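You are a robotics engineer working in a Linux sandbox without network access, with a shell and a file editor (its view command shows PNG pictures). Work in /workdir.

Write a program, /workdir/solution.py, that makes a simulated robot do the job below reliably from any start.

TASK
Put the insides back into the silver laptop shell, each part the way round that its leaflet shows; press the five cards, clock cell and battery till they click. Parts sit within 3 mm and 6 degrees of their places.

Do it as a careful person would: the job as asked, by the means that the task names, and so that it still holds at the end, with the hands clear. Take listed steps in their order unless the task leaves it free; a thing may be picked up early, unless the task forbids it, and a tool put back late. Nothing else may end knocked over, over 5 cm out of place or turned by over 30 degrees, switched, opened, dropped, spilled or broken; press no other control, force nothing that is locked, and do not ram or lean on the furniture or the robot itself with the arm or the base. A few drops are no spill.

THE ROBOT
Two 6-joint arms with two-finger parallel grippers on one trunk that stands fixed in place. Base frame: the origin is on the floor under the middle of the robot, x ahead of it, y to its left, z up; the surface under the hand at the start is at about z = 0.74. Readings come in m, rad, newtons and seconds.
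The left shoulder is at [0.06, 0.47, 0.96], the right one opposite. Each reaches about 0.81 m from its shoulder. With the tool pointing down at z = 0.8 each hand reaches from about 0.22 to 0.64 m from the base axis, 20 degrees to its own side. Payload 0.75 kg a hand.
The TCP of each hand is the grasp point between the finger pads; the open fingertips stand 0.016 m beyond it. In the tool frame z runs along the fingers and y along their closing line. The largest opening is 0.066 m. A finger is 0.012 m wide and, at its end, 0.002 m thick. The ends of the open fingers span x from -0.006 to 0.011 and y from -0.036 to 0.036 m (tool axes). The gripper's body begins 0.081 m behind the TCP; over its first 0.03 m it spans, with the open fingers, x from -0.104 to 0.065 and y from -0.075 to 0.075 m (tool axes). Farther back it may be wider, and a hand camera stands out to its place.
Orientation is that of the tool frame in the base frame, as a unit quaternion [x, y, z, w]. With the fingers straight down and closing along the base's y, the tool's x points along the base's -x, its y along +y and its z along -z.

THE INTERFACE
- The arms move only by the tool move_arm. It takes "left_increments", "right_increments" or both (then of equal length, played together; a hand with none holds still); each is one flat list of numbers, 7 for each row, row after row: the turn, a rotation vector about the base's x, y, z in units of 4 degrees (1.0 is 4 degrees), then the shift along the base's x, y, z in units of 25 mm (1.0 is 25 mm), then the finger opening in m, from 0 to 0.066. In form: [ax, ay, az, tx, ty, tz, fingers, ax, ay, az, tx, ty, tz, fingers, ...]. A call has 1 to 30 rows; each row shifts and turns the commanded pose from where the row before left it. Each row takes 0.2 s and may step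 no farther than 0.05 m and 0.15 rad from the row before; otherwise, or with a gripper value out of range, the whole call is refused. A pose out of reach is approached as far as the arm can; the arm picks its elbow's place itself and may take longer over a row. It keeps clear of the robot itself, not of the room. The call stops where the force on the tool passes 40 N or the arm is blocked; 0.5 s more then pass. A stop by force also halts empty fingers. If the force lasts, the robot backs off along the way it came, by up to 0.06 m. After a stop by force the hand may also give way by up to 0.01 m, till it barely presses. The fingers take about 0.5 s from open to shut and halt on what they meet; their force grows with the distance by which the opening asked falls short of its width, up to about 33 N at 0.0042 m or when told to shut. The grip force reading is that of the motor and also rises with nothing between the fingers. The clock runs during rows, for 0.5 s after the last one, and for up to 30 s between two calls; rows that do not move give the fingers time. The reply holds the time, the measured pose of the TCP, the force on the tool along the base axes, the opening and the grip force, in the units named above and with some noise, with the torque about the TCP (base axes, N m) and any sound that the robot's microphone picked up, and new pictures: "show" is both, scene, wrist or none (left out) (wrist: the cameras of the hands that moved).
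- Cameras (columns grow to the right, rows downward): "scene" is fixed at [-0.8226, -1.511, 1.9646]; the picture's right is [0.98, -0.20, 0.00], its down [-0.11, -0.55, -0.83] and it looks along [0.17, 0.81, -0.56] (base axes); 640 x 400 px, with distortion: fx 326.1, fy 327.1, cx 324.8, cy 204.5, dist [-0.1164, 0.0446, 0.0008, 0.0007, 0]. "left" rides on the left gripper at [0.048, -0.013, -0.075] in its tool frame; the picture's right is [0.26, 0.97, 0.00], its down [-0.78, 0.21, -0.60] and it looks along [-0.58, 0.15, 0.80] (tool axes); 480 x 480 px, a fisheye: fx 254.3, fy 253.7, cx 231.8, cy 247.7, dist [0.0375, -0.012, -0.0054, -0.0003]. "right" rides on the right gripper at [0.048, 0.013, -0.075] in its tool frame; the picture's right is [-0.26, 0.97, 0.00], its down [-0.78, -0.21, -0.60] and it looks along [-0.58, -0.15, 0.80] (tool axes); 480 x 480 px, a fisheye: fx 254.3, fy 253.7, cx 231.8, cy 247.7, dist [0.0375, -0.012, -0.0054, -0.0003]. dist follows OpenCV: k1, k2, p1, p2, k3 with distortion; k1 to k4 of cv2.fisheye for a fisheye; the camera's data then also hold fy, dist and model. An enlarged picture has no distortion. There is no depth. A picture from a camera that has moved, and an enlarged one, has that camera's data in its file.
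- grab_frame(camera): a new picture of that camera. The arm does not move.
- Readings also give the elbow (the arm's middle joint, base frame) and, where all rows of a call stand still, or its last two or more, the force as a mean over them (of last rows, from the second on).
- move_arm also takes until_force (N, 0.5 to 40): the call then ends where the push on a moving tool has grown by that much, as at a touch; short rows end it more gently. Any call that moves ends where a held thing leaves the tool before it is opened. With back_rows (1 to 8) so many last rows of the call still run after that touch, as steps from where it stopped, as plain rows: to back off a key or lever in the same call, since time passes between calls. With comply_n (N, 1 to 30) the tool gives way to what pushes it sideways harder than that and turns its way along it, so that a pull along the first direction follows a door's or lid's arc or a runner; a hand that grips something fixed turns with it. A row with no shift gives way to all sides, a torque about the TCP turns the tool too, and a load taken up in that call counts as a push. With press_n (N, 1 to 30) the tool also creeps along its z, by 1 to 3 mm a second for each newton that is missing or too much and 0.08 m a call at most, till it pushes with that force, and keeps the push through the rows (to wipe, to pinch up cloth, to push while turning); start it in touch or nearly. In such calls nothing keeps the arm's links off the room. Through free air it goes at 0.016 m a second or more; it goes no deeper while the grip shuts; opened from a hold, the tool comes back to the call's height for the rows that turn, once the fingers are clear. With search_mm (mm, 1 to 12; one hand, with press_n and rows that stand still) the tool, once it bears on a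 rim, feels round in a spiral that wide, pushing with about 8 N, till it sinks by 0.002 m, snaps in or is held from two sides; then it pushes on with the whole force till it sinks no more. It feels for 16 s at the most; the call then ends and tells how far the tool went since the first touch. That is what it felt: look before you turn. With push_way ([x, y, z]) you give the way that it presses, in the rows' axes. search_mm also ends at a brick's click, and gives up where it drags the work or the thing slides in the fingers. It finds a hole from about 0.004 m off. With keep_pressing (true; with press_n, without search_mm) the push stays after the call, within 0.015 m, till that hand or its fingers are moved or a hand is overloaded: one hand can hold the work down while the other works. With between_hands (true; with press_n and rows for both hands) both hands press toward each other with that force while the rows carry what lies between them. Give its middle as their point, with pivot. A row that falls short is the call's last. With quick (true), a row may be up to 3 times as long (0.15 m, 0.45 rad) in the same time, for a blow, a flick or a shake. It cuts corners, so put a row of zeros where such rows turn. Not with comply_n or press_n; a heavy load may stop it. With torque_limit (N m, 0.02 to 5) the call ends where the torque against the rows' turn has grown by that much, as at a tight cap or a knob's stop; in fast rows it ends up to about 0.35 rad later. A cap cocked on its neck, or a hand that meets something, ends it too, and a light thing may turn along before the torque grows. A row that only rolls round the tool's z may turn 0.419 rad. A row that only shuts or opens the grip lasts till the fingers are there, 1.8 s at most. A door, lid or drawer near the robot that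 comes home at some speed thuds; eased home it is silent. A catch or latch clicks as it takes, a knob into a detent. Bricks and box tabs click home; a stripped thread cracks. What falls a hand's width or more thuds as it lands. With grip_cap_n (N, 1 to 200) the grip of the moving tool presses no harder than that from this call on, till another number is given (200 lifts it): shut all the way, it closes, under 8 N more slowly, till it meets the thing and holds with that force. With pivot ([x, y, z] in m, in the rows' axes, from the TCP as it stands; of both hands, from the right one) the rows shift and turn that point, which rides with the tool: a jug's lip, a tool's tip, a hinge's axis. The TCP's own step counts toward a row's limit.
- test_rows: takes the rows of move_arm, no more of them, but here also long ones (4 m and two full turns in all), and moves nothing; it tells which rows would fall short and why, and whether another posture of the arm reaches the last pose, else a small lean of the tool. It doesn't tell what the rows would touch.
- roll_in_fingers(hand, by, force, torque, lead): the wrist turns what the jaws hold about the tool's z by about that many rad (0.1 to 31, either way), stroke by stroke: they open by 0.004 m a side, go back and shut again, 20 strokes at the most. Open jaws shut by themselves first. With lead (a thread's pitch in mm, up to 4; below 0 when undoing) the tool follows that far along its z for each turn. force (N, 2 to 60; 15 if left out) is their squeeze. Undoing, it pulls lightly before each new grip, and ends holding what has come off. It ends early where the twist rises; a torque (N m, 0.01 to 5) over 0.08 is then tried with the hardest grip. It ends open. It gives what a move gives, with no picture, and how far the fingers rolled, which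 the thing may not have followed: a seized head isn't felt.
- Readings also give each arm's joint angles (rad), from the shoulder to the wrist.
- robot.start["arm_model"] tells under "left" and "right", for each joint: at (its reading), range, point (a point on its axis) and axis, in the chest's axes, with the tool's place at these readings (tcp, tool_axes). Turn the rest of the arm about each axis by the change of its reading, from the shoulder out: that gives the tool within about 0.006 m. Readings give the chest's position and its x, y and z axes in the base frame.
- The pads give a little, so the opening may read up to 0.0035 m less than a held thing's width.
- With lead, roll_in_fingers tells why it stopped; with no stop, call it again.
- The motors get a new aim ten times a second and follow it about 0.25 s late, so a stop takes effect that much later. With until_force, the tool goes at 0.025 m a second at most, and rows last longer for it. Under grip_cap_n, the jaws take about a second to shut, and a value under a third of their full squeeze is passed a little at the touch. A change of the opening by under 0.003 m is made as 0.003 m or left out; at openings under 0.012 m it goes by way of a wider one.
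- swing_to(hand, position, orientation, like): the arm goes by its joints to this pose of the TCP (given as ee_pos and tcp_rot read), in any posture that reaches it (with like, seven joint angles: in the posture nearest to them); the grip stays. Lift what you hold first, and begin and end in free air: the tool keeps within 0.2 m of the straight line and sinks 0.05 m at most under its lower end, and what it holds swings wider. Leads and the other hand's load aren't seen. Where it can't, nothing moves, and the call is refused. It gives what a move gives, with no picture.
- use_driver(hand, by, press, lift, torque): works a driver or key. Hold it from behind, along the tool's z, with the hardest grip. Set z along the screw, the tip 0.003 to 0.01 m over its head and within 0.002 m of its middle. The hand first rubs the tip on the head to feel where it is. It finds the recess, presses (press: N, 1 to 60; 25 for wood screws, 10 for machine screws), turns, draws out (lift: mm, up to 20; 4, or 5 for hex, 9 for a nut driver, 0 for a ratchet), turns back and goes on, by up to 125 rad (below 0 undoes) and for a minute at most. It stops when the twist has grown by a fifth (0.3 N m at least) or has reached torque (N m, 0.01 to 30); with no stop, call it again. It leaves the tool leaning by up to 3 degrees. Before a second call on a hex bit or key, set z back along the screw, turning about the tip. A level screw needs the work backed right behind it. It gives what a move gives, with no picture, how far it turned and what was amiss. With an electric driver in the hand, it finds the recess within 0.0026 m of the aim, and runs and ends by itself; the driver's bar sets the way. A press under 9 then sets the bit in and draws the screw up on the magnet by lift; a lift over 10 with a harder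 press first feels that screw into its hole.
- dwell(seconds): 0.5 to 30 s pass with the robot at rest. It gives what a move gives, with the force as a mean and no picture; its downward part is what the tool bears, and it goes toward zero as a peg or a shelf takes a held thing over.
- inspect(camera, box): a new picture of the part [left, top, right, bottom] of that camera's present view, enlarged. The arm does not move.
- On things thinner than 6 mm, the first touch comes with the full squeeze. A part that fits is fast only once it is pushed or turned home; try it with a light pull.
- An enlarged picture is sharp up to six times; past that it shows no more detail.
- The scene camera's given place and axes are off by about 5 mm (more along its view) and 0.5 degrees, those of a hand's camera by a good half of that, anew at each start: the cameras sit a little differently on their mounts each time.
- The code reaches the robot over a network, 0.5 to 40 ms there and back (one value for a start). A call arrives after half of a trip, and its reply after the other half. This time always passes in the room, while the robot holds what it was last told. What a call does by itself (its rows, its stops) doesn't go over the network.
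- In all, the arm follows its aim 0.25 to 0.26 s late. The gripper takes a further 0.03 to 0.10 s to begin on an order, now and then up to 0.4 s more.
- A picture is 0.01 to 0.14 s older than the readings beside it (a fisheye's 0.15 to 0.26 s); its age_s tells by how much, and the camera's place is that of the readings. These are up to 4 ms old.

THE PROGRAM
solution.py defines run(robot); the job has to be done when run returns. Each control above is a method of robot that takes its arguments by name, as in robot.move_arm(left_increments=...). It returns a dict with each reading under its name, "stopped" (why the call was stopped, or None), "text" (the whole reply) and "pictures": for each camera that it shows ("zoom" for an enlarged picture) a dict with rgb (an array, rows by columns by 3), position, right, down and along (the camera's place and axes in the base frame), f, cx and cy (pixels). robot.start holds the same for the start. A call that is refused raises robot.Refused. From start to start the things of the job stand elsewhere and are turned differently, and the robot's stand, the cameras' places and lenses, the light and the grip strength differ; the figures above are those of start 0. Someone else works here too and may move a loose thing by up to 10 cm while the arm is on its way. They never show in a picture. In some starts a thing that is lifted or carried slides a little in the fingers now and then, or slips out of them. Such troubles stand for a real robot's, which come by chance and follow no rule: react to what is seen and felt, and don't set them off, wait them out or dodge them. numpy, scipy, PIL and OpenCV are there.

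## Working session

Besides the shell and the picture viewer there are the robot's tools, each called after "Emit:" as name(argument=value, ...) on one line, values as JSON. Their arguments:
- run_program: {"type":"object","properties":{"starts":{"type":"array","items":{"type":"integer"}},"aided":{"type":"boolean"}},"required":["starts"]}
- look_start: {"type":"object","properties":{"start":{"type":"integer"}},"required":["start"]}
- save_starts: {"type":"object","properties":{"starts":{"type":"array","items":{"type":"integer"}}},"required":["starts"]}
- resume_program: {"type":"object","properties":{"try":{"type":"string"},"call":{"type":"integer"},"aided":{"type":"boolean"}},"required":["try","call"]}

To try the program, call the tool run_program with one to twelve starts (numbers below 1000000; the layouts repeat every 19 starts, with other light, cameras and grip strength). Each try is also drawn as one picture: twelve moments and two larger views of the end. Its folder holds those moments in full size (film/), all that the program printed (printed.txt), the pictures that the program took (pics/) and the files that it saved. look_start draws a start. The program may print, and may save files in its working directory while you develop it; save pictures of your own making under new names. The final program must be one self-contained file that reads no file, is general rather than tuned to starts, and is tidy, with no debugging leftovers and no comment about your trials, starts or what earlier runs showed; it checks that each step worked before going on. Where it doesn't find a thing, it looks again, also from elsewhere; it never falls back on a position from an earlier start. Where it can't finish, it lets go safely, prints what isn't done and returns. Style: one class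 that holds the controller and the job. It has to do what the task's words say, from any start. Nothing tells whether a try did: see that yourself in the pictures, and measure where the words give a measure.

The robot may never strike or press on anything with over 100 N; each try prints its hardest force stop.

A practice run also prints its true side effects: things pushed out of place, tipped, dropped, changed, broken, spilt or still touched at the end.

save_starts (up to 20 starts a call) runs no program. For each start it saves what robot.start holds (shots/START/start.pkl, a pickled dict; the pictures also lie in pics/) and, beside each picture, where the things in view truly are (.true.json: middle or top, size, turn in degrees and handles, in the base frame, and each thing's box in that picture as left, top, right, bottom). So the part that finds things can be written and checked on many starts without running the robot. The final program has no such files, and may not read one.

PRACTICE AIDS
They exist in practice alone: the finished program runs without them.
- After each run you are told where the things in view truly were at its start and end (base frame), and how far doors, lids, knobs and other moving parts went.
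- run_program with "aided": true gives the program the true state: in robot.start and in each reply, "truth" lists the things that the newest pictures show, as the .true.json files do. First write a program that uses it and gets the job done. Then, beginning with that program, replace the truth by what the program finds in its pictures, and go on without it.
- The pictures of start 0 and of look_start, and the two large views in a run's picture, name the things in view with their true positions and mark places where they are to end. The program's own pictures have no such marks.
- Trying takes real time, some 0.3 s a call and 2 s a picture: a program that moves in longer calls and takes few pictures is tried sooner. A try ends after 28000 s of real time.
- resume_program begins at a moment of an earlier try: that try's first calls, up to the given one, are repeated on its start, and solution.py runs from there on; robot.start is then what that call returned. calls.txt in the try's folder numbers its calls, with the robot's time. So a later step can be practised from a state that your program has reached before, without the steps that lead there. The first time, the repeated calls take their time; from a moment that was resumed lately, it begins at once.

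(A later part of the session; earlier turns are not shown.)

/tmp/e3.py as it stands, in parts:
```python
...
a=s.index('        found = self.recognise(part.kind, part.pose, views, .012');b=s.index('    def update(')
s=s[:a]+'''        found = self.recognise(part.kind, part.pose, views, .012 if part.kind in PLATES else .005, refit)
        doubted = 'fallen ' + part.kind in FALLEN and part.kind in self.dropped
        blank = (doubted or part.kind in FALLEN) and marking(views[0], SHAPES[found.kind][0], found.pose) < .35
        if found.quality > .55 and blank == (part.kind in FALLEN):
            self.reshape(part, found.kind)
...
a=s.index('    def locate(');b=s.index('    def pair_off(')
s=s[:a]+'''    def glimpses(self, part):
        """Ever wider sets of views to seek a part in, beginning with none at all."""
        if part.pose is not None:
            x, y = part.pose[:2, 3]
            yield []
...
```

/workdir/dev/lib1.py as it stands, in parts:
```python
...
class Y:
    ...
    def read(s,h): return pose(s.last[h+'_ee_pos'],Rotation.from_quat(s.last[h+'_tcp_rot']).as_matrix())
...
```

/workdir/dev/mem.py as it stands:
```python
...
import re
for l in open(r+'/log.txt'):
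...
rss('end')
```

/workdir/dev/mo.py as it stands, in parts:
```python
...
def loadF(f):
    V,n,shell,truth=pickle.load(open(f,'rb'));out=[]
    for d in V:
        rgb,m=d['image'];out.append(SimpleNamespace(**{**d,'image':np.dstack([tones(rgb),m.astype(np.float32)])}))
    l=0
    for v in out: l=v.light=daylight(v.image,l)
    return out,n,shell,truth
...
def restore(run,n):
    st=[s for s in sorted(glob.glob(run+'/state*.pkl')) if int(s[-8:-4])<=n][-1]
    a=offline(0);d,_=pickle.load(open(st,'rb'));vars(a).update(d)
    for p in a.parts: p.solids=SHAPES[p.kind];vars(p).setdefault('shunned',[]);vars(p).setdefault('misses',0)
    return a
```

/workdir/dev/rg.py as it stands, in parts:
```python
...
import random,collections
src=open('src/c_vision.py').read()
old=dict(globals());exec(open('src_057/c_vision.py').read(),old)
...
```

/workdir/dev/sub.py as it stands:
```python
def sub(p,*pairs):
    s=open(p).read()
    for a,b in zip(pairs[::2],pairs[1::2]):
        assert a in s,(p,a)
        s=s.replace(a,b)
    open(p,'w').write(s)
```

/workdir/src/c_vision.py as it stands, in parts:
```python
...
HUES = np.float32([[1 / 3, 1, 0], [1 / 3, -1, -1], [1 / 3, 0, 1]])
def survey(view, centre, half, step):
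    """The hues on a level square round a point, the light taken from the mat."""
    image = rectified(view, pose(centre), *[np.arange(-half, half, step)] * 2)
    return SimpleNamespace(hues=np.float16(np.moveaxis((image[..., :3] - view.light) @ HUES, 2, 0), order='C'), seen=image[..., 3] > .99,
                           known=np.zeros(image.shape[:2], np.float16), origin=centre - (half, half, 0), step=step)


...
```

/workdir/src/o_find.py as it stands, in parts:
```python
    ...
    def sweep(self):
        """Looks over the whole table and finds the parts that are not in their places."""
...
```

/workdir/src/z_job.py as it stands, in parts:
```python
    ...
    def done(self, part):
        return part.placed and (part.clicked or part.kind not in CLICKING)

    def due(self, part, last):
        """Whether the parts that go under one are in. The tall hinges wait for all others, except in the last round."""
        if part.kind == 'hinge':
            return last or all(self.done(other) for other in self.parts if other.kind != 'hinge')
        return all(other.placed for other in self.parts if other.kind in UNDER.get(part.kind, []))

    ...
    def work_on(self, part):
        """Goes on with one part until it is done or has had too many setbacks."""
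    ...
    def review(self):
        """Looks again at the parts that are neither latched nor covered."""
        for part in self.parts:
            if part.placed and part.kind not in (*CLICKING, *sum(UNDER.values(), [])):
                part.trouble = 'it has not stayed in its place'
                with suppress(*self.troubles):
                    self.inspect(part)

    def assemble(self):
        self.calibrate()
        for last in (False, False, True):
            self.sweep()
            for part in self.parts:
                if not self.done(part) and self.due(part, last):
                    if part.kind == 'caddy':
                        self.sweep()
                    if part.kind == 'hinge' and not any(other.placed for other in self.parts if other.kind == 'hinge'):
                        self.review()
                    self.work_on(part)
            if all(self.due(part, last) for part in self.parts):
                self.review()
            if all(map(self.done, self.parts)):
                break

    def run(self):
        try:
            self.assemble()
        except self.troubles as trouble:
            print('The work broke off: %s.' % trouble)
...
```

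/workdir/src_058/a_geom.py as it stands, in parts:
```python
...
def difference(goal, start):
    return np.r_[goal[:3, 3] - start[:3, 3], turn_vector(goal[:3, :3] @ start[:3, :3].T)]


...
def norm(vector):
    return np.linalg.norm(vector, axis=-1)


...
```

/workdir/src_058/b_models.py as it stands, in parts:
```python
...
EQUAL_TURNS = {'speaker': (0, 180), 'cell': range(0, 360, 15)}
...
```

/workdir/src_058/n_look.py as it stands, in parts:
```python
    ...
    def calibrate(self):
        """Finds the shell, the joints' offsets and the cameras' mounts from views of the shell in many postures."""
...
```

```bash
cd /workdir; cat src/q_handle.py
```

```text
    # Taking parts and putting them down.

    def middle(self, part, place=None):
        return apply(part.pose if place is None else place, UP * part.solids[0].high)

    def span(self, part):
        return .03 + 2 * norm(corners(part.solids)[:, :2]).max()

    def examine(self, part, wish=None):
        """Takes a close look at a part where it is thought to be; gives the view if it is there."""
        views = self.masked([self.look(self.middle(part), self.span(part) + .12 * bool(part.lying), wish=wish)], part)
        if part.lying and self.recognise(part.lying.kind, part.lying.pose, views, .012, refit).quality > .7:
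            self.flatten(part, part.lying.pose)
        if 'cell' in part.kind:
            (score, *centre, _), = circles(views[0], self.middle(part), .03, 1)
            if score < .65:
                return None
            part.pose = flat(*centre, part.pose[2, 3])
        found = self.recognise(part.kind, part.pose, views, .012 if part.kind in PLATES else .005, refit)
        if part.kind in FALLEN:
            there = found.quality > .6 and not face_up(views[0], self.recognise(FALLEN[part.kind], found.pose, views, .003))
        else:
            doubted = 'fallen ' + part.kind in FALLEN and part.kind in self.dropped
            there = face_up(views[0], found) if doubted else found.quality > .55
        if there:
            self.reshape(part, found.kind)
            self.update(part, found.pose)
            return views[0]

    def reshape(self, part, kind):
        part.kind, part.solids = kind, SHAPES[kind]

    def update(self, thing, place):
        """Notes a new pose of a thing, and of the parts that it holds."""
        change = place @ inverse(thing.pose)
        for member in self.assembly(thing):
            member.pose = squared(change @ member.pose)

    def glimpses(self, part):
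        """Ever wider sets of views to seek a part in, beginning with none at all."""
        if part.pose is not None:
            x, y = part.pose[:2, 3]
            yield []
            for size in (.22, .38) if part.kind in self.dropped and self.span(part) < .12 else (.38,):
                yield [self.overview(x, y, size)]
        yield self.sweep()

    def sight(self, part, views):
        return (not views or self.spot(part, views)) and self.examine(part)

    def salvage(self, part, views):
        """Seeks a part as lying on its back or side; if it does, takes one step toward righting it and says so."""
        kind = part.kind
        try:
            self.reshape(part, 'fallen ' + kind)
            if not self.sight(part, views):
                return False
            self.fetch(part)
            return True
        finally:
            self.reshape(part, kind)

    def locate(self, part, turns=6):
        """Finds a part: where it was last seen, else round about there, else anywhere on the table. Rights it if need be."""
        if part.lying and (self.examine(part) or self.examine(part, (60, 10))):
            return
        if part.lying:
            self.flatten(part, part.lying.pose)
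        for views in self.glimpses(part):
            if self.sight(part, views):
                return
            if turns and part.kind in self.dropped and 'fallen ' + part.kind in FALLEN and self.salvage(part, views):
                return self.locate(part, turns - 1)
        part.pose = None
        self.dropped.add(part.kind)
        raise RuntimeError('it was not found')

    def pair_off(self, part):
        """Of two like parts that are both loose, gives each the place that is its own or, if they are alike, the nearer one."""
        twins = [other for other in self.parts if other.kind == part.kind and not other.placed and other.pose is not None]
        if len(twins) < 2:
            return
        if part.kind == 'hinge':
            swap = 0
            for wish in (0, 5), (70, 15), (-70, 15):
                for twin, sign in zip(twins, (1, -1)):
                    view = self.examine(twin, wish)
                    if view:
                        swap += sign * handedness(view, twin.pose)
                    else:
                        self.locate(twin)
                if abs(swap) > 4:
                    break
        else:
            first, second = ((twin.base.pose @ twin.home - twin.pose)[:2, 3] for twin in twins)
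            apart = (twins[0].pose - twins[1].pose)[:2, 3]
            swap = -apart @ (first - second + apart) * (part.kind == 'speaker')
        if swap > 0:
            twins[0].pose, twins[1].pose = twins[1].pose, twins[0].pose

    def follow_shell(self, point):
        """Measures the shell near a point; where it has moved far, finds it anew."""
        try:
            self.register(self.shell, self.look(point, .24))
        except RuntimeError:
            before = self.shell.pose
            view = self.look(before[:3, 3], .46)
            for _, x, y, yaw in search('shell', survey(view, view.point, .36, .003), 3):
                self.update(self.shell, flat(x, y, 0, wrap(2 * (yaw - yaw_of(before))) / 2) @ pose(UP * self.table, before[:3, :3]))
                with suppress(RuntimeError):
                    self.register(self.shell, view)
                    return
            self.update(self.shell, before)

    def register(self, base, view, without=None):
        """Measures the shell or the board, with all that it holds, afresh in a view; gives its pose as it appears there."""
        members, before = self.assembly(base, without), base.pose
        focus = before @ pose(apply(inverse(before), view.point) * (1, 1, 0))
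        solids = [solid for member in members for solid in moved(member.solids, inverse(focus) @ member.pose)
                  if solid.outline.min(0).max() < view.size and solid.outline.max(0).min() > -view.size]
        for error in (2 * MM, 8 * MM):
            found = fit(solids, focus, self.masked([view], *members), [error, error, .0015, .006, .006, 6 * error], 2 * error)
            if found.count > 25 and found.quality > (.4 if found.count > 150 and error < 3 * MM else .5):
                break
        else:
            raise RuntimeError('the %s is not where it was' % base.kind)
        change = inverse(focus) @ found.pose
        self.update(self.shell, focus @ flat(*change[:2, 3], 0, yaw_of(change)) @ inverse(focus) @ self.shell.pose)
        return found.pose @ inverse(focus) @ before

    def pinch(self, hand, part):
        self.play(hand, [], opening=0, wait=1, grip_cap_n=HANDLING[part.kind].squeeze)
        return self.reading[hand + '_finger_gap']

    def measure_hold(self, hand, again=False):
        """Looks how the held part lies in the fingers. Once that is known, it can only have slid between the pads."""
        hold, tip, error = self.held[hand], self.tip(hand), .002 if again else .003
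        view = self.snapshot(hand, self.middle(hold.part, tip @ hold.place), self.span(hold.part))
        doubt, closing = doubts(hold.part.kind, error, error, .08, .08), np.square(hold.place[1, :3])
        if again:
            doubt = doubt * np.sqrt(np.abs(np.r_[1 - closing, closing])) + .3 * MM * np.repeat([1, 2 / self.span(hold.part)], 3)
        found = refit(hold.part.solids, tip @ hold.place, [view], doubt, 2 * error)
        score = 1.2 * found.quality * found.count
        for tilt in (.1, -.1, .2, -.2) if found.quality < .7 else ():
            turned = fit(hold.part.solids, tip @ pose(UP * 2 * MM, turn([0, tilt, 0])) @ hold.place, [view], doubt, 2 * error)
            if turned.quality * turned.count > score:
                found, score = turned, turned.quality * turned.count
        change = difference(found.pose, tip @ hold.place)
        if found.quality > (.33 if norm(change[:3]) < 2.5 * MM and norm(change[3:]) < 5 * DEG else .45):
            hold.place, hold.seen = inverse(tip) @ found.pose, True
        elif not hold.part.lying:
            raise RuntimeError('it is not in the fingers as it should be')

    def pick(self, part, leg):
        hand = leg.hand
        gaps = np.minimum(leg.width + MM * np.array([14, 10, 7, 5, 3.5]), WIDEST)
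        rooms = clearance(apply(part.pose @ leg.tip, np.array([gripper(gap) for gap in gaps])) + UP * 2 * MM, self.things(part), 1.5 * MM)
        opening = max(gaps[rooms.argmax()], .012)
        depth = min(corners(part.solids)[:, 2].max() - leg.tip[2, 3], .014)
        self.travel(hand, shifted(part.pose @ leg.tip, UP * (depth + .014)), opening=opening, wait=3)
        view = self.snapshot(hand, self.middle(part), self.span(part))
        found = refit(part.solids, part.pose, self.masked([view], part), doubts(part.kind, .003, .002, .02, .04))
        if found.quality > (.35 if part.lying else .5):
            self.update(part, found.pose)
        elif not leg.rough:
            raise RuntimeError('it has moved')
        goal = part.pose @ leg.tip
        touch = self.hover(hand, shifted(goal, UP * max(depth + .003, .006)))
        stop = -2.5 * MM * min(2, part.misses + (part.kind in (*CARDS, *FALLEN) and part.pose[2, 3] < self.table + PEDESTAL - 3 * MM))
        height = self.lower(hand, goal, stop, depth if opening < leg.width + .006 else -2 * MM, touch)
        if not stop - MM < height < 2.5 * MM:
            self.hop(hand, goal, 3 * MM)
            self.lower(hand, goal, stop, -2 * MM, touch)
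        gap = self.pinch(hand, part)
        least = min(pinch[3] for pinch in PINCHES[part.kind]) * MM if leg.rough else leg.width
        if not max(.002, least - .008) < gap < leg.width + .005:
            part.misses += 1
            self.release(hand, opening)
            raise RuntimeError('the fingers missed it')
        part.misses = 0
        place = inverse(self.tip(hand)) @ part.pose
        place[1, 3] = inverse(leg.tip)[1, 3]
        self.held[hand], part.placed = SimpleNamespace(part=part, place=place, width=min(leg.width, gap + .0035), seen=False), False

    def lose(self, hand):
        hold, self.held[hand] = self.held[hand], None
        place = self.tip(hand) @ hold.place
        hold.part.pose = flat(*place[:2, 3], self.surface(place[:3, 3], hold.part), yaw_of(place))
        self.dropped.add(hold.part.kind)
        raise RuntimeError('it slipped out of the fingers')

    def release(self, hand, opening=None):
        """Opens the fingers a little and draws them up."""
        hold, self.held[hand] = self.held[hand], None
        if hold:
            hold.part.pose = self.tip(hand) @ hold.place
        self.play(hand, [], opening=opening or max(hold.width + .0035, .012), wait=2, grip_cap_n=200)
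        tip = self.tip(hand)
        self.move(hand, shifted(tip, UP * .006), pace=.002)
        self.move(hand, self.raised(hand, self.tip(hand), tip[2, 3] + .03), pace=.01)

    def put_down(self, hand, place):
        hold, height = self.held[hand], .016
        part = hold.part
        self.travel(hand, shifted(place @ inverse(hold.place), UP * .026), wait=3)
        with suppress(RuntimeError):
            if hold.seen:
                self.measure_hold(hand, again=True)
                height = .005
        self.lower(hand, place, -.01, 0, self.hover(hand, shifted(place @ inverse(hold.place), UP * height)))
        self.release(hand)
        if part.lying:
            part.pose = flat(*part.pose[:2, 3], place[2, 3], yaw_of(part.pose))

    def tip_over(self, hand):
        """Turns the held part on toward its proper side and lets go of it as low as the hand can get over free mat."""
        hold, start = self.held[hand], self.tip(hand)
        turned = pose(rotation=tool_axes(0, (76 if 'jack' in hold.part.kind else 112) * DEG - np.arcsin(start[2, 0])))
        turned[2, 3] = max(.013 - apply(turned, BODY)[:, 2].min(), .003 - self.bulk(hand, turned)[:, 2].min())
        places = self.free_places(hold.part)
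        places = places[places[:, 2, 3] < self.table + .002]
        tips = places @ turned
        costs = (self.strain(hand, flat(0, 0, .01) @ tips, True) + 5 * norm((tips - start)[:, :3, 3])
                 - 150 * clearance(places[:, None, :3, 3] - UP * .1, self.things(), self.span(hold.part) / 2 + .02))
        best = next((index for index in np.argsort(costs)[:np.isfinite(costs).sum()]
                     if clearance(self.bulk(hand, tips[index:index + 1]), self.things())[0] > .008), None)
        if best is None:
            raise RuntimeError('there is no room to turn it over')
        self.travel(hand, shifted(tips[best], UP * .008))
        self.move(hand, tips[best], pace=.002, wait=2)
        self.release(hand, hold.width + .014)
        hold.part.pose = flat(*hold.part.pose[:2, 3], self.table, yaw_of(places[best]))

    def dab(self, hand, goal, height, touch):
        """As long as the held part rests on a rim, sets it down again on a widening spiral."""
        hold, top = self.held[hand], height
        handling, overhang = HANDLING[hold.part.kind], -apply(inverse(hold.place), gripper(hold.width))[:, 2].min()
        depth = handling.rim - handling.drop
        for count in range(1, 13):
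            if height < max(handling.drop + .35 * depth, overhang + .9 * MM) or height < top - .7 * depth:
                break
            spot = nudged(goal, .3 * MM * np.sqrt(count) * np.array([np.cos(2.4 * count), np.sin(2.4 * count), 0, 0, 0, 0]))
            self.hop(hand, spot, 3.5 * MM)
            top, height = max(top, height), self.lower(hand, spot, -.004, height, touch)

    def rub(self, hand, goal):
        """Rubs a long part round on its rim, more firmly with each round, so that one end after the other drops in."""
        ring = np.array([turn(UP * angle)[0] for angle in np.arange(20) * np.pi / 10] + [np.zeros(3)] * 3)
        for force in (.7, 1.4, 2.1, 2.8):
            miss, _ = self.steering(hand, goal)
            if miss[2] > -2.5 * MM:
                break
            tip = shifted(self.tip(hand), (*miss[:2], 0))
            path = [self.solve(hand, shifted(tip, 1.5 * MM * ray)) for ray in ring]
            self.play(hand, path, push=force * np.cross(ring, UP) - 2 * UP, free=False)

    def insert(self, hand, home):
        """Brings the held part over its place, lines the two up by sight and feels it in."""
        hold = self.held[hand]
        part, handling = hold.part, HANDLING[hold.part.kind]
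        target, part.clicks = part.base.pose @ home, self.clicks
        self.travel(hand, shifted(target @ inverse(hold.place), UP * .026), wait=3)
        self.measure_hold(hand, again=True)
        view = self.snapshot(hand, target[:3, 3], max(self.span(part) + .04, .13))
        view = hide(view, [apply(self.tip(hand) @ hold.place, corners([solid])) for solid in part.solids])
        goal = self.register(part.base, view) @ home
        touch = self.hover(hand, shifted(goal @ inverse(hold.place), UP * (handling.rim + 4.5 * MM)))
        height = self.lower(hand, goal, -.004, handling.rim, touch)
        if part.kind == 'battery':
            self.rub(hand, goal)
        else:
            self.dab(hand, goal, height, touch)
        if part.lying:
            self.lay_down(hand)
        else:
            self.release(hand)

    def inspect(self, part):
        """Looks at a part and at what it sits on; tells whether it is in its place.
        A small part that will not click takes two views to show its height and tilt."""
        views, miss = [], inverse(part.base.pose @ part.home) @ part.pose
        play = 2 if part.kind == 'battery' else 1.25 if part.placed else 1
        seats = [flat(0, 0, 0, yaw * DEG) for yaw in EQUAL_TURNS.get(part.kind, [0])]
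        seat = min(seats, key=lambda seat: abs(yaw_of(inverse(seat) @ miss)))
        for wish in None, (90, 20):
            view = self.look(self.middle(part), self.span(part) + .03, wish=wish)
            local = self.register(part.base, view, part)
            views += self.masked([view], part)
            views[-1].camera = inverse(local @ part.home) @ view.camera
            fits = [method(part.solids, guess, views, doubts(part.kind, .003, .003, .08, .08), .005)
                    for method, guess in ((fit, seat), (refit, miss))]
            found = max(fits, key=lambda found: found.quality * found.count)
            miss = found.pose if found.quality > .5 else miss
            askew = abs(yaw_of(inverse(seat) @ miss)) * (part.kind != 'cell')
            height = apply(miss, level(part.solids[0], 0))[:, 2].max()
            part.placed = (found.quality > .6 and norm(miss[:2, 3]) < 2.2 * MM * play and askew < 4 * DEG * play
                           and (height < 3.2 * MM * play or part.kind == 'battery'))
            if part.placed and part.kind in (*CLICKING, *PLATES, 'board') or found.quality > .75 and norm(miss[:2, 3]) > 4 * MM:
                break
        self.update(part, part.base.pose @ part.home @ (flat(*miss[:2, 3], 0, yaw_of(miss)) if part.placed else miss))
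        return part.placed

    def loose(self, without):
        return [part for part in self.parts if part is not without and not part.placed and part.pose is not None]

    def put_aside(self, part, point):
        self.locate(part)
        if part.kind not in PINCHES:
            raise RuntimeError('the %s is in its way' % part.kind)
        self.fetch(part, point)

    def make_room(self, part):
        """Puts aside the loose part that lies nearest to one that is hemmed in."""
        point = part.pose[:3, 3]
        others = [other for other in self.loose(part) if other.kind in PINCHES and norm(other.pose[:3, 3] - point) < .21 + self.span(part) / 2]
        if not others:
            raise RuntimeError('there is no way to bring it to its place')
        self.put_aside(min(others, key=lambda other: norm(other.pose[:3, 3] - point)), point)

    def clear_place(self, part):
        """Puts aside the loose parts that lie where one belongs."""
        own = part.lying or part
        home = part.base.pose @ own.home
        for other in self.loose(part):
            if clearance(apply(home, footprint(own.solids))[None] - UP * .02, [other])[0] < -2 * MM:
                self.put_aside(other, home[:3, 3])

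    def fetch(self, part, away=None):
        """One leg of a part's way. A grip with which that does not work out is shunned from then on."""
        leg = self.plan(part, away)
        if not leg:
            if away is not None:
                raise RuntimeError('the %s is in its way' % part.kind)
            return self.make_room(part)
        part.shunned.append(leg.tip)
        self.pick(part, leg)
        if self.deliver(part, leg, away):
            part.shunned.pop()

    def deliver(self, part, leg, away):
        """Puts the held part in its place or, failing that, somewhere better; tells whether it got there."""
        hand, hold = leg.hand, self.held[leg.hand]
        if leg.towed:
            self.move(hand, *flat(0, 0, .004) @ self.tow_path(part, leg.relay) @ inverse(hold.place), pace=.008)
            self.release(hand)
            return True
        self.move(hand, shifted(self.tip(hand), UP * .02), pace=.005)
        if part.kind in FALLEN and leg.relay is None:
            self.tip_over(hand)
            return True
        if not leg.rough and part.kind not in FALLEN:
            self.measure_hold(hand)
            options = ways(part.kind, [shifted(inverse(hold.place), UP * .9 * MM)], [hold.width], [0])
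            leg = self.route(part, options, np.where(np.array(HANDS) == hand, 0, np.inf)[:, None], away)
        if np.isfinite(leg.cost) and leg.relay is None:
            self.insert(hand, leg.home)
            return self.inspect(part)
        self.put_down(hand, part.pose if leg.relay is None else leg.relay)
        return leg.relay is not None

    def press(self, part):
        """Presses a part down with the shut fingers, harder and harder, until it clicks."""
        options = [part.pose @ pose(UP * corners(part.solids)[:, 2].max(), tool_axes(heading * DEG, lean * DEG))
                   for heading in range(0, 360, 30) for lean in range(-18, 49, 6)]
        tips = np.array([shifted(tip, UP * abs(tip[2, 0]) * 5 * MM) for tip in options])
        free = clearance(apply(tips, gripper(0)), self.things(part)) > 2 * MM
        costs = np.array([self.strain(hand, tips) + 4 * tips[:, 2, 0] ** 2 + np.where(free, 0, np.inf) for hand in HANDS])
        if not np.isfinite(costs).any():
            raise RuntimeError('it cannot be reached to press it')
        hand, tip = HANDS[costs.argmin() // len(tips)], tips[costs.argmin() % len(tips)]
        self.travel(hand, shifted(tip, UP * .02), opening=0, grip_cap_n=10)
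        self.hover(hand, shifted(tip, UP * .003))
        for force in (8, 13, 19, 25, 30):
            stopped = self.send(hand, [self.aim[hand]] * 8, dict(press_n=force, push_way=[0, 0, -1]))
            part.clicked = self.clicks > part.clicks
            if stopped or part.clicked:
                break
        self.move(hand, shifted(self.tip(hand), UP * .02), pace=.005)
        if not part.clicked:
            raise RuntimeError('it did not click')
```

```bash
cd /workdir; cat src/r_plates.py; cat dev/dbg.py dev/job.py dev/full1.py dev/mk.sh dev/mo.py dev/mem.py
```

```text
    # The caddy and the drive.

    def easiest(self, part, paths, costs, gap, margin):
        """Out of some paths for the fingertips, the easiest that an arm can follow without touching other things."""
        totals = []
        for hand in HANDS:
            smooth = np.abs(np.diff(self.solve(hand, paths), axis=1)).max((1, 2)) < 1.2
            totals.append(np.where(smooth, self.strain(hand, paths).mean(1) + costs, np.inf))
        for index in np.argsort(totals, axis=None)[:np.isfinite(totals).sum()]:
            hand, choice = divmod(index, len(paths))
            if clearance(apply(paths[choice], gripper(gap)), self.things(part), margin).min() >= margin:
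                return SimpleNamespace(hand=HANDS[hand], choice=choice, path=paths[choice], cost=totals[hand][choice], gap=gap)

    def floor_plan(self, part):
        """A function that tells how far points x + i y lie from other things, and one that tells how far from the mat's edge."""
        step, maps = .002, np.zeros((2, 900, 900), np.uint8)
        for thing in self.things(part):
            for solid in thing.solids:
                cv2.fillConvexPoly(maps[0], np.int32(np.rint((apply(thing.pose, level(solid, 0))[:, :2] + (0, .9)) / step)), 1)
        cv2.fillConvexPoly(maps[1], np.int32((self.mat + (0, .9)) / step), 1)
        maps = [cv2.distanceTransform(mask, cv2.DIST_L2, 5) * step for mask in (1 - maps[0], maps[1])]
        return [lambda points, image=image: image[tuple(np.clip(np.rint(np.array([points.imag + .9, points.real]) / step), 0, 899).astype(int))]
                for image in maps]

    def berths(self, part):
        """Poses along the shell's rim where a plate can be tipped up, each with the easiest way to do that."""
        (length, _, _), (paths, costs), found = PLATES[part.kind], levers(part.kind, 15), []
        paths = np.concatenate([flat(-.006, 0, 0) @ paths[:, :1], paths], 1)
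        for side, (out, along) in enumerate([(.185, .1225), (.1225, .185)] * 2):
            for across in np.arange(.004 - along, along - .004, .012):
                place, grip = (self.shell.pose @ flat(0, 0, 0, side * np.pi / 2) @ flat(-out - length / 2, y, 0)
                               for y in (across, np.clip(across, .028 - along, along - .028)))
                tries = sum(norm((place - tried)[:3, 3]) < .04 for kind, tried in self.tried_berths if kind == part.kind)
                if tries < 3 and clearance(apply(place, footprint(part.solids))[None], self.things(part, self.shell))[0] > .004:
                    way = self.easiest(part, grip @ paths, costs, WIDEST, 1.5 * MM)
                    if way:
                        way.place, way.grip, way.cost = place, grip, way.cost + 4 * max(0, abs(across) + .06 - along) / .06
                        found.append(way)
        return found

    def pushing(self, part, side, places, heights):
        """The easiest way, if any, to push a plate toward a side, through poses that are turned to that side."""
        length, _, gap = halves(part.kind, side)
        rears = np.array([places[0] @ flat(-.005, 0, 0), *places]) @ flat(-length, 0, 0)
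        for shut in (False, True)[:1 + (norm(rears[-1, :3, 3] - rears[0, :3, 3]) < .09)]:
            tips, costs = pushers(part.kind, heights, shut)
            way = self.easiest(part, rears @ tips[:, None], costs, 0 if shut else gap, .6 * MM)
            if way:
                way.places = places
                return way

    def next_push(self, part, berths):
        """The first of the fewest steady pushes that take a plate to a berth, from a search over places scattered on the mat."""
        room, inland = self.floor_plan(part)
        outline = np.concatenate([np.linspace(a, b, 8, endpoint=False) for a, b in pairwise(
            np.array([(1, 1), (-1, 1), (-1, -1), (1, -1), (1, 1)]) * PLATES[part.kind][:2] / 2 @ (1, 1j))])
        known = np.array([(complex(*place[:2, 3]), yaw_of(place)) for place in (part.pose, *(berth.place for berth in berths))])
        random = np.random.default_rng(0).random((3, 90000))
        nodes = np.c_[.15 + .55 * random[0] + 1.4j * (random[1] - .5), 2 * np.pi * random[2]]
        edge = .3 * PLATES[part.kind][0]
        nodes = nodes[inland(nodes[:, 0]) > edge]
        for point in outline:
            nodes = nodes[room(nodes[:, 0] + np.exp(1j * nodes[:, 1]) * point) > .007]
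        detour = np.abs(nodes[:, 0] - known[0, 0]) + np.abs(nodes[:, :1] - known[1:, 0]).min(1)
        nodes = np.vstack([known, nodes[np.argsort(detour * random[0, :len(nodes)] ** .3)[:2000]]])
        ends = np.array([berth.cost / 3 for berth in berths])
        remaining = np.r_[0, ends, 1 + (3 * np.abs(nodes[len(known):, :1] - known[1:, 0]) + ends).min(1)]

        tips = np.concatenate([pushers(part.kind, (4.5,), shut)[0] for shut in (False, True)])
        places = level_poses(nodes[:, 0], np.exp(1j * nodes[:, 1]), self.table)[:, None]
        able = np.array([np.hstack([self.allowed(hand, places @ flat(0, 0, 0, side * np.pi / 2) @ flat(-halves(part.kind, side)[0], 0, 0) @ tips)
                                    for hand in HANDS]) for side in range(4)])
        queue, firsts, waiting = [(0, 0, 0, 0)], [None] * len(nodes), np.ones(len(nodes), bool)
        while queue:
            _, cost, here, before = heappop(queue)
            if not waiting[here]:
                continue
            way, angle = twist(nodes[before], nodes[here])
            side, across, _ = thrust(part.kind, way, angle)
            positions, headings = glide(nodes[before], way, angle, np.linspace(0, 1, int(abs(way) / .012) + 2))
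            push = here and self.pushing(part, side, level_poses(positions, headings * 1j ** side, self.table) @ flat(0, across, 0), (4.5, 7))
            if push is None:
                continue
            firsts[here], waiting[here] = firsts[before] or push, False
            if 0 < here < len(known):
                return firsts[here]
            way, angle = twist(nodes[here], nodes)
            side, across, slip = thrust(part.kind, way, angle)
            totals = cost + 1 + 3 * np.abs(way) + .5 * slip ** 2
            near = np.flatnonzero((slip < 1) & (np.abs(way) < .2) & waiting)
            near = near[(able[side[near], here] & able[side[near], near]).any(1)]
            positions, headings = glide(nodes[here], way[near], angle[near], np.linspace(0, 1, 11))
            rooms = room(positions[..., None] + headings[..., None] * outline).min(2)
            free = ((rooms >= np.minimum(np.linspace(rooms[:, 0], rooms[:, -1], 11).T - .002, .005)).all(1) & (rooms[:, 1:-2] > 0).all(1)
                    & (inland(positions) >= np.minimum(inland(positions[:, :1]), .9 * edge)).all(1))
            for index in near[free]:
                heappush(queue, (totals[index] + remaining[index], totals[index], index, here))

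    def shove(self, part, way):
        hand, first, places = way.hand, way.path[0], way.places
        self.travel(hand, shifted(first, UP * .025), opening=way.gap, grip_cap_n=200)
        touch = self.hover(hand, shifted(first, UP * .012))
        if self.lower(hand, first, 0, -1, touch) > 3 * MM:
            self.withdraw(hand)
            raise RuntimeError('the fingers met something beside it')
        self.move(hand, *way.path[1:], pace=.007, push=.7 * places[len(places) // 2, :3, 0], free=False)
        reached = places[norm(way.path[1:, :3, 3] - self.tip(hand)[:3, 3]).argmin()]
        self.withdraw(hand, -.004 * reached[:3, 0])
        self.update(part, reached @ inverse(places[0]) @ part.pose)

    def withdraw(self, hand, back=(0, 0, 0)):
        tip = shifted(self.tip(hand), back)
        self.move(hand, shifted(tip, UP * .004), self.raised(hand, tip, tip[2, 3] + .03), pace=.006)

    def stand_up(self, part, berth):
        """Presses a plate against the shell with one finger's pad, harder with each try, and tips it up on to its foot.
        The foot wedges the shell aside by about half the plate's thickness."""
        hand, ahead, (length, _, thickness) = berth.hand, berth.place[:3, 0], PLATES[part.kind]
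        vigour = min(1.4, 1 + .2 * sum(kind == part.kind for kind, _ in self.tried_berths))
        self.tried_berths.append((part.kind, berth.place))
        path = berth.grip @ levers(part.kind, 2)[0][berth.choice]
        offset = (part.pose - berth.place)[:3, 3] * (1, 1, 0)
        path = flat(*(offset - ahead * (offset @ ahead))) @ path
        first = shifted(path[0], ahead * (offset @ ahead - .006))
        self.travel(hand, shifted(first, UP * .025), opening=WIDEST, grip_cap_n=200)
        self.lower(hand, first, 0, -1, self.hover(hand, shifted(first, UP * .012)))
        self.move(hand, path[0], pace=.003, push=2 * ahead, free=False, wait=2)
        miss = (self.tip(hand) - path[0])[:3, 3]
        if abs(miss @ ahead) > .007:
            self.withdraw(hand, -.004 * ahead)
            raise RuntimeError('it does not lie against the shell')
        angles = np.radians(np.arange(2, 91, 2))[:, None]
        along, onward = ahead * np.cos(angles) - UP * np.sin(angles), ahead * np.sin(angles) + UP * np.cos(angles)
        push = along * np.interp(angles, np.radians([0, 60, 80, 90]), [3.5, 6, 5, 2]) + onward * np.cos(angles)
        rim = self.surface(apply(berth.place, (length / 2 + MM, 0, 0)), part) - self.table
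        overhang = np.maximum(0, thickness * np.sin(angles) - rim * np.abs(np.tan(angles)))
        yielding = vigour * thickness * np.interp(angles, np.radians([50, 90]), [0, .55])
        shifts = miss * (1, 1, 0) + ahead * (overhang + yielding)
        self.play(hand, [self.solve(hand, shifted(*step)) for step in zip(path[1:], shifts)], push=vigour * push, free=False, wait=2)
        self.move(hand, shifted(self.tip(hand), UP * .012), pace=.002)
        self.withdraw(hand)
        kind, lying = part.kind, flat(*offset) @ berth.place
        part.lying = SimpleNamespace(kind=kind, solids=part.solids, home=part.home, pose=lying)
        self.reshape(part, 'upright ' + kind)
        part.home = part.home @ flat(-SHORT[kind], 0, 0) @ tipped(kind, SLANT) @ upright(kind)
        part.pose = shifted(lying, -ahead * (offset @ ahead + thickness)) @ tipped(kind, np.pi / 2) @ upright(kind)
        before = self.shell.pose
        self.follow_shell(part.pose[:3, 3] + .1 * ahead)
        part.pose = self.shell.pose @ inverse(before) @ part.pose

    def flatten(self, part, place):
        vars(part).update(vars(part.lying), pose=place, lying=None)

    def lay_down(self, hand):
        """With a plate's foot on the ground, lets its other end down on the lower finger and draws that out from under it."""
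        hold, tip, gap = self.held[hand], self.tip(hand), .05
        part, kind = hold.part, hold.part.lying.kind
        place = tip @ hold.place @ inverse(upright(kind)) @ inverse(tipped(kind, SLANT))
        place = flat(*place[:2, 3], self.table + .004, yaw_of(place)) @ flat(min(SHORT[kind], .006), 0, 0)
        paths, costs = [], []
        for side, lean, last in product(SIDES, (0, 15, -15, 30), np.arange(2, 22, 1.5)):
            axes = turn([0, SLANT - np.pi / 2, 0]) @ tool_axes(side * np.pi / 2, lean * DEG)
            under = turn([0, SLANT, 0]) @ (.013, 0, gap / 2)
            way = [pose(apply(tipped(kind, angle), (-PLATES[kind][0] / 2, 0, 0)) + under, axes) for angle in np.radians(np.linspace(26, last, 5))]
            paths.append(place @ np.array(way + [shifted(way[-1], (-out, 0, 0)) for out in (.008, .016, .024)]))
            costs.append(last / 3 + 4 * norm(turn_vector(paths[-1][0, :3, :3] @ tip[:3, :3].T)))
        costs = np.where(np.isfinite(self.strain(hand, np.array(paths)).sum(1)), costs, np.inf)
        room = [cost if np.isinf(cost) else cost + 5e3 * (.0015 - clearance(apply(path, gripper(gap)), self.things(), .0015).min())
                for cost, path in zip(costs, paths)]
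        self.held[hand] = None
        self.flatten(part, place)
        self.play(hand, [], opening=gap, wait=3, grip_cap_n=200)
        self.move(hand, *paths[np.argmin(room)], pace=.004)
        self.withdraw(hand)

    def nudge(self, part):
        """Pushes a plate that lies on or near its place toward it, from the side where it stands out most."""
        home, best = part.base.pose @ part.home, []
        if abs(yaw_of(inverse(home) @ part.pose)) > 30 * DEG:
            raise RuntimeError('it lies across the shell')
        for side in range(4):
            frame, (length, width, _) = flat(0, 0, 0, side * np.pi / 2), halves(part.kind, side)
            rear = apply(inverse(home @ frame) @ part.pose @ frame, [(-length, -width, 0), (-length, width, 0)])
            out, across, height = -length - rear[:, 0].min(), rear[:, 1].mean(), max(0, rear[:, 2].mean())
            best.append((min(out, .003) + height / 2, side, home @ frame @ [flat(x, across, height) for x in np.linspace(-out, .002, 5)]))
        way = self.pushing(part, *max(best)[1:], (3, 4, 5, 6, 7, 8))
        if not way:
            raise RuntimeError('the fingers have no room to push it home')
        self.shove(part, way)

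    def coax(self, part):
        """One step for a plate that lies flat."""
        if np.all(np.abs(apply(inverse(self.shell.pose), part.pose[:3, 3])[:2]) < (.185, .1225)):
            if part.misses > 2:
                raise RuntimeError('it is stuck short of its place')
            before = inverse(self.shell.pose) @ part.pose
            self.nudge(part)
            self.inspect(part)
            part.misses = part.misses + 1 if norm((inverse(self.shell.pose) @ part.pose - before)[:3, 3]) < MM else 0
            return
        berths = self.berths(part)
        for berth in berths:
            miss = inverse(berth.place) @ part.pose
            if miss[0, 3] > -.015 and abs(miss[1, 3]) < .007 and abs(yaw_of(miss)) < 6 * DEG:
                return self.stand_up(part, berth)
        way = berths and self.next_push(part, berths)
        return self.shove(part, way) if way else self.make_room(part)

import pickle,time,os,sys,traceback
np.set_printoptions(precision=1,suppress=True,linewidth=220)
LOG=open('log.txt','w');VIEWS=[];NC=[0];VERB=[0];LOC=[0];LIMIT=[1800,700];LAST=[0];REC=[0]
def log(*a): print(NC[0],*a,file=LOG,flush=True)
def pack(v):
    d=dict(vars(v));d.pop('plan',0);d['image']=(np.clip(np.exp(v.image[...,:3])-14+.5,0,255).astype(np.uint8),v.image[...,3]>.5);return d
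class Spy:
    def __init__(s,r): s.r=r;s.start=r.start;s.Refused=r.Refused;s.truth=[]
    def __getattr__(s,k):
        def f(**kw):
            if NC[0]>LIMIT[0] or time.process_time()>LIMIT[1]: print('WATCHDOG');raise KeyboardInterrupt
            NC[0]+=1;o=getattr(s.r,k)(**kw);s.truth=o.get('truth') or s.truth
            if o.get('stopped'): log('   STOPPED',o['stopped'])
            for l in o['text'].split('\n'):
                if l.strip() and not l.startswith(('clock','left_','right_','chest ','left joints','right joints','stopped','stops so')) and k not in('inspect','grab_frame'): log('   TEXT',l[:300])
            return o
        return f
def d6(d): return '[%.1f %.1f %.1f | %.1f %.1f %.1f]'%(*d[:3]*1e3,*d[3:]/DEG)
_fit=fit;QUIET=[0]
def fit(solids,guess,views,doubt,error=4*MM):
    f=LAST[0]=_fit(solids,guess,views,doubt,error)
    if not QUIET[0]:
        k=([k for k,s in SHAPES.items() if len(s)==len(solids) and s[0].high==solids[0].high and np.allclose(np.ptp(s[0].outline,axis=0),np.ptp(solids[0].outline,axis=0))]+['?'])[0]
        log('     fit',k,'q%.2f n%d'%(f.quality,f.count),d6(difference(inverse(guess)@f.pose,np.eye(4))),'z%.1f'%(f.pose[2,3]*1e3-740))
        pickle.dump((NC[0],k,[pack(v) for v in views],solids,guess,f.pose,doubt,error),open('fit%04d_%d.pkl'%(NC[0],len(VIEWS)),'wb'));VIEWS.append(0)
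    return f
_marking=marking
def marking(view,solid,place):
    m=_marking(view,solid,place);log('   marking %.2f'%m,solid.colour);pickle.dump((NC[0],'mark',[pack(view)],[solid],place,place,0,0),open('mark%04d.pkl'%NC[0],'wb'));return m
def trace(a,name,show=None,quiet=False):
    f=getattr(a,name)
    def g(*x,**k):
        log(' >',name,*[getattr(v,'kind',v) for v in x if isinstance(v,str) or hasattr(v,'kind')]) if not show else 0
        QUIET[0]+=quiet
        try: r=f(*x,**k)
        except RuntimeError as e: log('  SETBACK in',name,e);raise
        finally: QUIET[0]-=quiet
        if show and show(r,*x): log('  ',name,show(r,*x))
        return r
    setattr(a,name,g)
def save(a,tag):
    pickle.dump(({k:v for k,v in vars(a).items() if k not in('robot','reading','troubles') and not callable(v)},NC[0]),open('state%04d.pkl'%NC[0],'wb'));log('STATE',tag,'t=%.0f cpu=%.0f'%(a.reading['clock'],time.process_time()))
def begin(robot,state=None):
    spy=Spy(robot)
    if state:
        d,n=pickle.load(open('/workdir/runs/'+state,'rb'));NC[0]=n
        a=LaptopAssembler(SimpleNamespace(Refused=robot.Refused,start=pickle.load(open('/workdir/shots/0/start.pkl','rb'))));vars(a).update(d);a.robot=spy;a.reading=robot.start
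    else: a=LaptopAssembler(spy)
    for p in a.parts: p.solids=SHAPES[p.kind]
    for n in('calibrate','sweep','spot'): trace(a,n,quiet=True)
    for n in('pick','insert','put_down','stand_up','lay_down','nudge','review','follow_shell','tip_over'): trace(a,n)
    ch=a.chart
    a.chart=lambda V:(pickle.dump(([pack(v) for v in V],NC[0],a.shell.pose,spy.truth),open('V%04d.pkl'%NC[0],'wb')),ch(V))
    lo=a.locate
    def locate(p,*x):
        save(a,p.kind);QUIET[0]+=p.kind not in('hinge','upright caddy','upright drive')
        try: lo(p,*x)
        except RuntimeError as e: log('  SETBACK in locate',e);raise
        finally: QUIET[0]=0
        log('  at',d6(difference(p.pose,flat(0,0,.74))),*[(t['centre'],t['yaw'],t['tilt']) for t in spy.truth if p.kind.split()[-1] in t['name']])
    a.locate=locate
    trace(a,'shove',lambda r,p,w:'%s %.1f to %s'%(w.hand,norm((w.places[-1]-w.places[0])[:3,3])*1e3,d6(difference(p.pose,flat(0,0,.74)))))
    trace(a,'make_room')
    trace(a,'examine',lambda r,p,*x:'%s %s q%.2f %s %s'%(p.kind,bool(r),REC[0].quality,d6(difference(REC[0].pose,flat(0,0,.74))),[(t['centre'],t['yaw'],t['tilt']) for t in spy.truth if p.kind.split()[-1] in t['name']]) if not r or a.dropped&{p.kind.split()[-1]} else '')
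    trace(a,'recognise',lambda r,*x:REC.__setitem__(0,r) or '')
    lg=a.let_go
    a.let_go=lambda:(log('LETGO',traceback.format_exc().strip().split('\n')[-1][:200]),lg())
    trace(a,'route',lambda r,p,*x:'%s c%.1f %s w%.0f tip%s lean%.0f %s'%(p.kind,r.cost,r.hand,r.width*1e3,r.tip[:3,3]*1e3,np.degrees(np.arcsin(r.tip[2,0])),'' if r.relay is None else 'RELAY %s %s'%(d6(difference(r.relay,flat(0,0,.74))),'TOW' if r.towed else 'ROUGH' if r.rough else '')))
    trace(a,'pinch',lambda r,h,p:'gap %.1f F %.1f'%(r*1e3,a.reading[h+'_finger_force']))
    trace(a,'lower',lambda r,h,g,*x:'h %.1f miss %s bear %.1f/%.1f'%(r*1e3,a.steering(h,g)[0]*1e3,a.bearing(h),x[-1]))
    st=a.steering;last=[0]
    def steering(h,g):
        r=st(h,g)
        if VERB[0] and last[0]!=NC[0]: last[0]=NC[0];log('       .',r[0]*1e3,'%.1f'%a.bearing(h))
        return r
    a.steering=steering
    trace(a,'hop',lambda r,h,g,*x:'miss %s'%(a.steering(h,g)[0]*1e3))
    trace(a,'press',lambda r,p:'%s %s'%(p.kind,p.clicked))
    trace(a,'inspect',lambda r,p:'%s %s %s'%(p.kind,r,d6(difference(LAST[0].pose,np.eye(4)))+d6(difference(inverse(p.base.pose@p.home)@p.pose,np.eye(4)))))
    trace(a,'register',lambda r,*x:LOC.__setitem__(0,r) or '')
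    return a
def report(a):
    save(a,'end');print('t=%.0f'%a.reading['clock'],'NOT DONE:',[(p.kind,p.trouble) for p in a.parts if not a.done(p)])
def job(a,parts):
    for p in parts:
        if p.kind=='caddy' and FRESH[0]: a.sweep()
        if not a.done(p): a.work_on(p)
    report(a)
FRESH=[1]
def run(robot):
    a=begin(robot)
    try: a.run()
    except KeyboardInterrupt: pass
    report(a)
cd /workdir; cat src/[a-z]_*.py "$@" > solution.py; python3 -m py_compile solution.py && wc -l solution.py
# mosaic of sweeps with the charted clutter: python3 dev/mo.py runs/X/V0080.pkl ...
exec(open('dev/ce.py').read())
def loadF(f):
    V,n,shell,truth=pickle.load(open(f,'rb'));out=[]
    for d in V:
        rgb,m=d['image'];out.append(SimpleNamespace(**{**d,'image':np.dstack([tones(rgb),m.astype(np.float32)])}))
    l=0
    for v in out: l=v.light=daylight(v.image,l)
    return out,n,shell,truth
def mos(V,step=.0015,x1=1.0):
    X,Y=np.meshgrid(np.arange(x1,.12,-step),np.arange(.8,-.72,-step),indexing='ij');P=np.dstack([X,Y,0*X+.748]);best=np.full(X.shape,-9.);out=np.zeros(X.shape+(3,),np.uint8)
    for v in V:
        im=sample(v.image,project(v,P));r=unit(P-v.camera[:3,3]);s=np.where(im[...,3]>.99,-r[...,2],-10);m=s>best;best[m]=s[m];out[m]=np.clip(np.exp(im[m][:,:3])-14,0,255)
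    return out
if __name__=='__main__':
    ims=[]
    for f in sys.argv[1:]:
        V,n,shell,truth=loadF(f);a=offline(0);a.shell.pose=shell;a.table=shell[2,3];a.chart(V);im=mos(V)
        px=lambda p:np.int32(np.c_[(.8-p[:,1])/.0015,(1.0-p[:,0])/.0015])
        for t in a.clutter:
            for s in t.solids[:1]+t.solids[-1:]: cv2.polylines(im,[px(s.outline)],True,(255,0,0),1)
        cv2.polylines(im,[px(a.mat[:,0])],True,(0,255,0),1);cv2.putText(im,f,(5,15),0,.5,(255,0,255));ims.append(im)
    cols=2 if len(ims)>2 else 1
    while len(ims)%cols: ims.append(0*ims[0])
    cv2.imwrite('/tmp/a.png',np.vstack([np.hstack(ims[i:i+cols]) for i in range(0,len(ims),cols)])[...,::-1])
def restore(run,n):
    st=[s for s in sorted(glob.glob(run+'/state*.pkl')) if int(s[-8:-4])<=n][-1]
    a=offline(0);d,_=pickle.load(open(st,'rb'));vars(a).update(d)
    for p in a.parts: p.solids=SHAPES[p.kind];vars(p).setdefault('shunned',[]);vars(p).setdefault('misses',0)
    return a
import resource,os
__name__='x';exec(open('dev/mo.py').read());rss('import')
r='runs/058_start23';a=restore(r,81);V,n,shell,truth=loadF(r+'/V0081.pkl');rss('load')
it=iter(V);a.look=lambda *x,**k:next(it)
for p in a.parts: p.pose=None
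a.sweep();rss('sweep');print([p.kind for p in a.parts if p.pose is None]);del V,it;rss('freed')
import re
for l in open(r+'/log.txt'):
    m=re.match(r'(\d+) STATE (.*) t=',l)
    if m and m[2]!='end':
        a=restore(r,int(m[1]));p=[p for p in a.parts if p.kind==m[2] and not p.placed]
        if not p: continue
        p=p[0];b=resource.getrusage(0).ru_maxrss
        if p.kind in PLATES: a.next_push(p,a.berths(p))
        else: a.plan(p)
        if resource.getrusage(0).ru_maxrss>b: rss(p.kind)
rss('end')
```

```bash
cd /workdir; cat > /tmp/e2.py <<'EOF'
exec(open('dev/sub.py').read())
sub('src/z_job.py','''    def due(self, part, last):
        """Whether the parts that go under one are in. The tall hinges wait for all others, except in the last round."""
        if part.kind == 'hinge':
            return last or all(self.done(other) for other in self.parts if other.kind != 'hinge')
''','''    def due(self, part):
        """Whether the parts that go under one are in."""
''','''    def assemble(self):
        self.calibrate()
        for last in (False, False, True):
            self.sweep()
            for part in self.parts:
                if not self.done(part) and self.due(part, last):
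                    if part.kind == 'caddy':
                        self.sweep()
                    if part.kind == 'hinge' and not any(other.placed for other in self.parts if other.kind == 'hinge'):
                        self.review()
                    self.work_on(part)
            if all(self.due(part, last) for part in self.parts):
                self.review()
            if all(map(self.done, self.parts)):
                break

    def run(self):
        try:
            self.assemble()
''','''    def assemble(self, parts, rounds):
        for _ in range(rounds):
            self.sweep()
            for part in parts:
                if not self.done(part) and self.due(part):
                    if part.kind == 'caddy':
                        self.sweep()
                    self.work_on(part)
            self.review()
            if all(map(self.done, parts)):
                return

    def run(self):
        """The tall hinges are easily knocked out, so they wait till all else is in."""
        try:
            self.calibrate()
            self.assemble([part for part in self.parts if part.kind != 'hinge'], 3)
            self.assemble(self.parts, 2)
''')
EOF
python3 /tmp/e2.py; bash dev/mk.sh dev/dbg.py dev/job.py dev/full1.py; cat dev/ce.py; time python3 dev/mem.py; ls runs | tail -20; df -h . | tail -1
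```

```text
2168 solution.py
exec(open('dev/off.py').read())
def loadS(r):
    f=sorted(glob.glob(r+'/V*.pkl'))[0]
    V,n,shell,truth=pickle.load(open(f,'rb'));out=[]
    for d in V:
        rgb,m=d['image'];out.append(SimpleNamespace(**{**d,'image':np.dstack([tones(rgb),m.astype(np.float32)])}))
    l=0
    for v in out: l=v.light=daylight(v.image,l)
    return out,n,shell,truth
SETS=sorted({f.rsplit('/',1)[0] for f in glob.glob('runs/*/V*.pkl')})
def setup(r):
    V,n,shell,truth=loadS(r);a=offline(int(r.split('start')[1])%19);a.shell.pose=shell;a.table=shell[2,3]
    for v in V: v.plan=survey(v,v.point,.19,.001)
    a.chart(V);return a,V
import               now 100 peak 100 MB cpu 1
load                 now 169 peak 185 MB cpu 1
056_start9
057_start1
057_start13
057_start14
057_start15
057_start16
057_start17
057_start3
058_start23
058_start26
058_start27
058_start28
058_start29
058_start30
058_start31
058_start32
058_start33
058_start37
058_start38
058_start40
/dev/vda        252G   26G   56G  32% /Traceback (most recent call last):
  File "/workdir/dev/mem.py", line 7, in <module>
    a.sweep();rss('sweep');print([p.kind for p in a.parts if p.pose is None]);del V,it;rss('freed')
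    ~~~~~~~^^
  File "<string>", line 432, in sweep
  File "<string>", line 426, in overview
  File "<string>", line 239, in survey
TypeError: function takes at most 1 argument (2 given)

real	0m0.664s
user	0m0.670s
sys	0m0.118s
```

```bash
cd /workdir; cat > /tmp/e2.py <<'EOF'
exec(open('dev/sub.py').read())
sub('src/c_vision.py','''    return SimpleNamespace(hues=np.float16(np.moveaxis((image[..., :3] - view.light) @ HUES, 2, 0), order='C'), seen=image[..., 3] > .99,
                           known=np.zeros(image.shape[:2], np.float16), origin=centre - (half, half, 0), step=step)
''','''    hues = np.moveaxis((image[..., :3] - view.light) @ HUES, 2, 0).astype(np.float16, order='C')
    return SimpleNamespace(hues=hues, seen=image[..., 3] > .99, known=np.zeros_like(hues[0]), origin=centre - (half, half, 0), step=step)
''')
EOF
python3 /tmp/e2.py; bash dev/mk.sh dev/dbg.py dev/job.py dev/full1.py; cat dev/off.py; time python3 dev/mem.py
```

```text
2168 solution.py
exec(open('dev/sw.py').read())
exec(''.join(open(f).read() for f in sorted(glob.glob('src/[m-z]_*.py'))))
def offline(start):
    return LaptopAssembler(SimpleNamespace(Refused=KeyError,start=pickle.load(open('shots/%d/start.pkl'%start,'rb'))))
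def draw(a,im,step=.001):
    px=lambda p:np.int32(np.c_[.8-p[:,1],.85-p[:,0]]/step)
    for t in a.things():
        for s in t.solids[:1] if t.kind in('leaflet','shell','board') else t.solids: cv2.polylines(im,[px(apply(t.pose,level(s,s.high)))],True,(255,0,255))
    cv2.polylines(im,[px(a.mat[:,0])],True,(255,255,0));return im
import               now 100 peak 100 MB cpu 1
load                 now 169 peak 185 MB cpu 1
sweep                now 275 peak 284 MB cpu 32
[]
freed                now 211 peak 284 MB cpu 32
end                  now 213 peak 284 MB cpu 128
real	2m0.025s
user	2m6.915s
sys	0m1.007s
```

```bash
cd /workdir; cat > dev/sw2.py <<'EOF'
# re-run saved first sweeps and compare with what the run found
__name__='x';exec(open('dev/mo.py').read())
for r in sys.argv[1:]:
    f=sorted(glob.glob(r+'/V*.pkl'))[0];V,n,shell,truth=loadF(f);a=restore(r,n+1)
    old={id(p):p.pose for p in a.parts};it=iter(V);a.look=lambda *x,**k:next(it)
    for p in a.parts: p.pose=None
    a.clutter=[];a.bare=[];t=time.process_time();a.sweep();out=[]
    for p in a.parts:
        if p.pose is None: out.append(p.kind+' NONE');continue
        d=[difference(p.pose,old[id(q)]) for q in a.parts if q.kind==p.kind and old[id(q)] is not None]
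        if not d: out.append(p.kind+' was none');continue
        d=min(d,key=lambda d:norm(d[:2]))
        if norm(d[:3])>.003 or (norm(d[3:])>.1 and p.kind not in EQUAL_TURNS): out.append('%s %s'%(p.kind,np.round(d*[1e3,1e3,1e3,57,57,57])))
    print(r,'%.0fs'%(time.process_time()-t),out,flush=True)
EOF
(python3 dev/sw2.py runs/058_start{23,28,29,31,33} > /tmp/o1.txt 2>&1 &  python3 dev/sw2.py runs/058_start{37,40,26,27,30} > /tmp/o2.txt 2>&1; wait); cat /tmp/o1.txt /tmp/o2.txt
```

```text
runs/058_start23 30s []
runs/058_start28 29s []
runs/058_start29 31s []
runs/058_start31 33s []
runs/058_start33 32s []
runs/058_start37 30s []
runs/058_start40 29s []
Traceback (most recent call last):
  File "/workdir/dev/sw2.py", line 4, in <module>
    f=sorted(glob.glob(r+'/V*.pkl'))[0];V,n,shell,truth=loadF(f);a=restore(r,n+1)
                                                                   ~~~~~~~^^^^^^^
  File "<string>", line 27, in restore
IndexError: list index out of range
```

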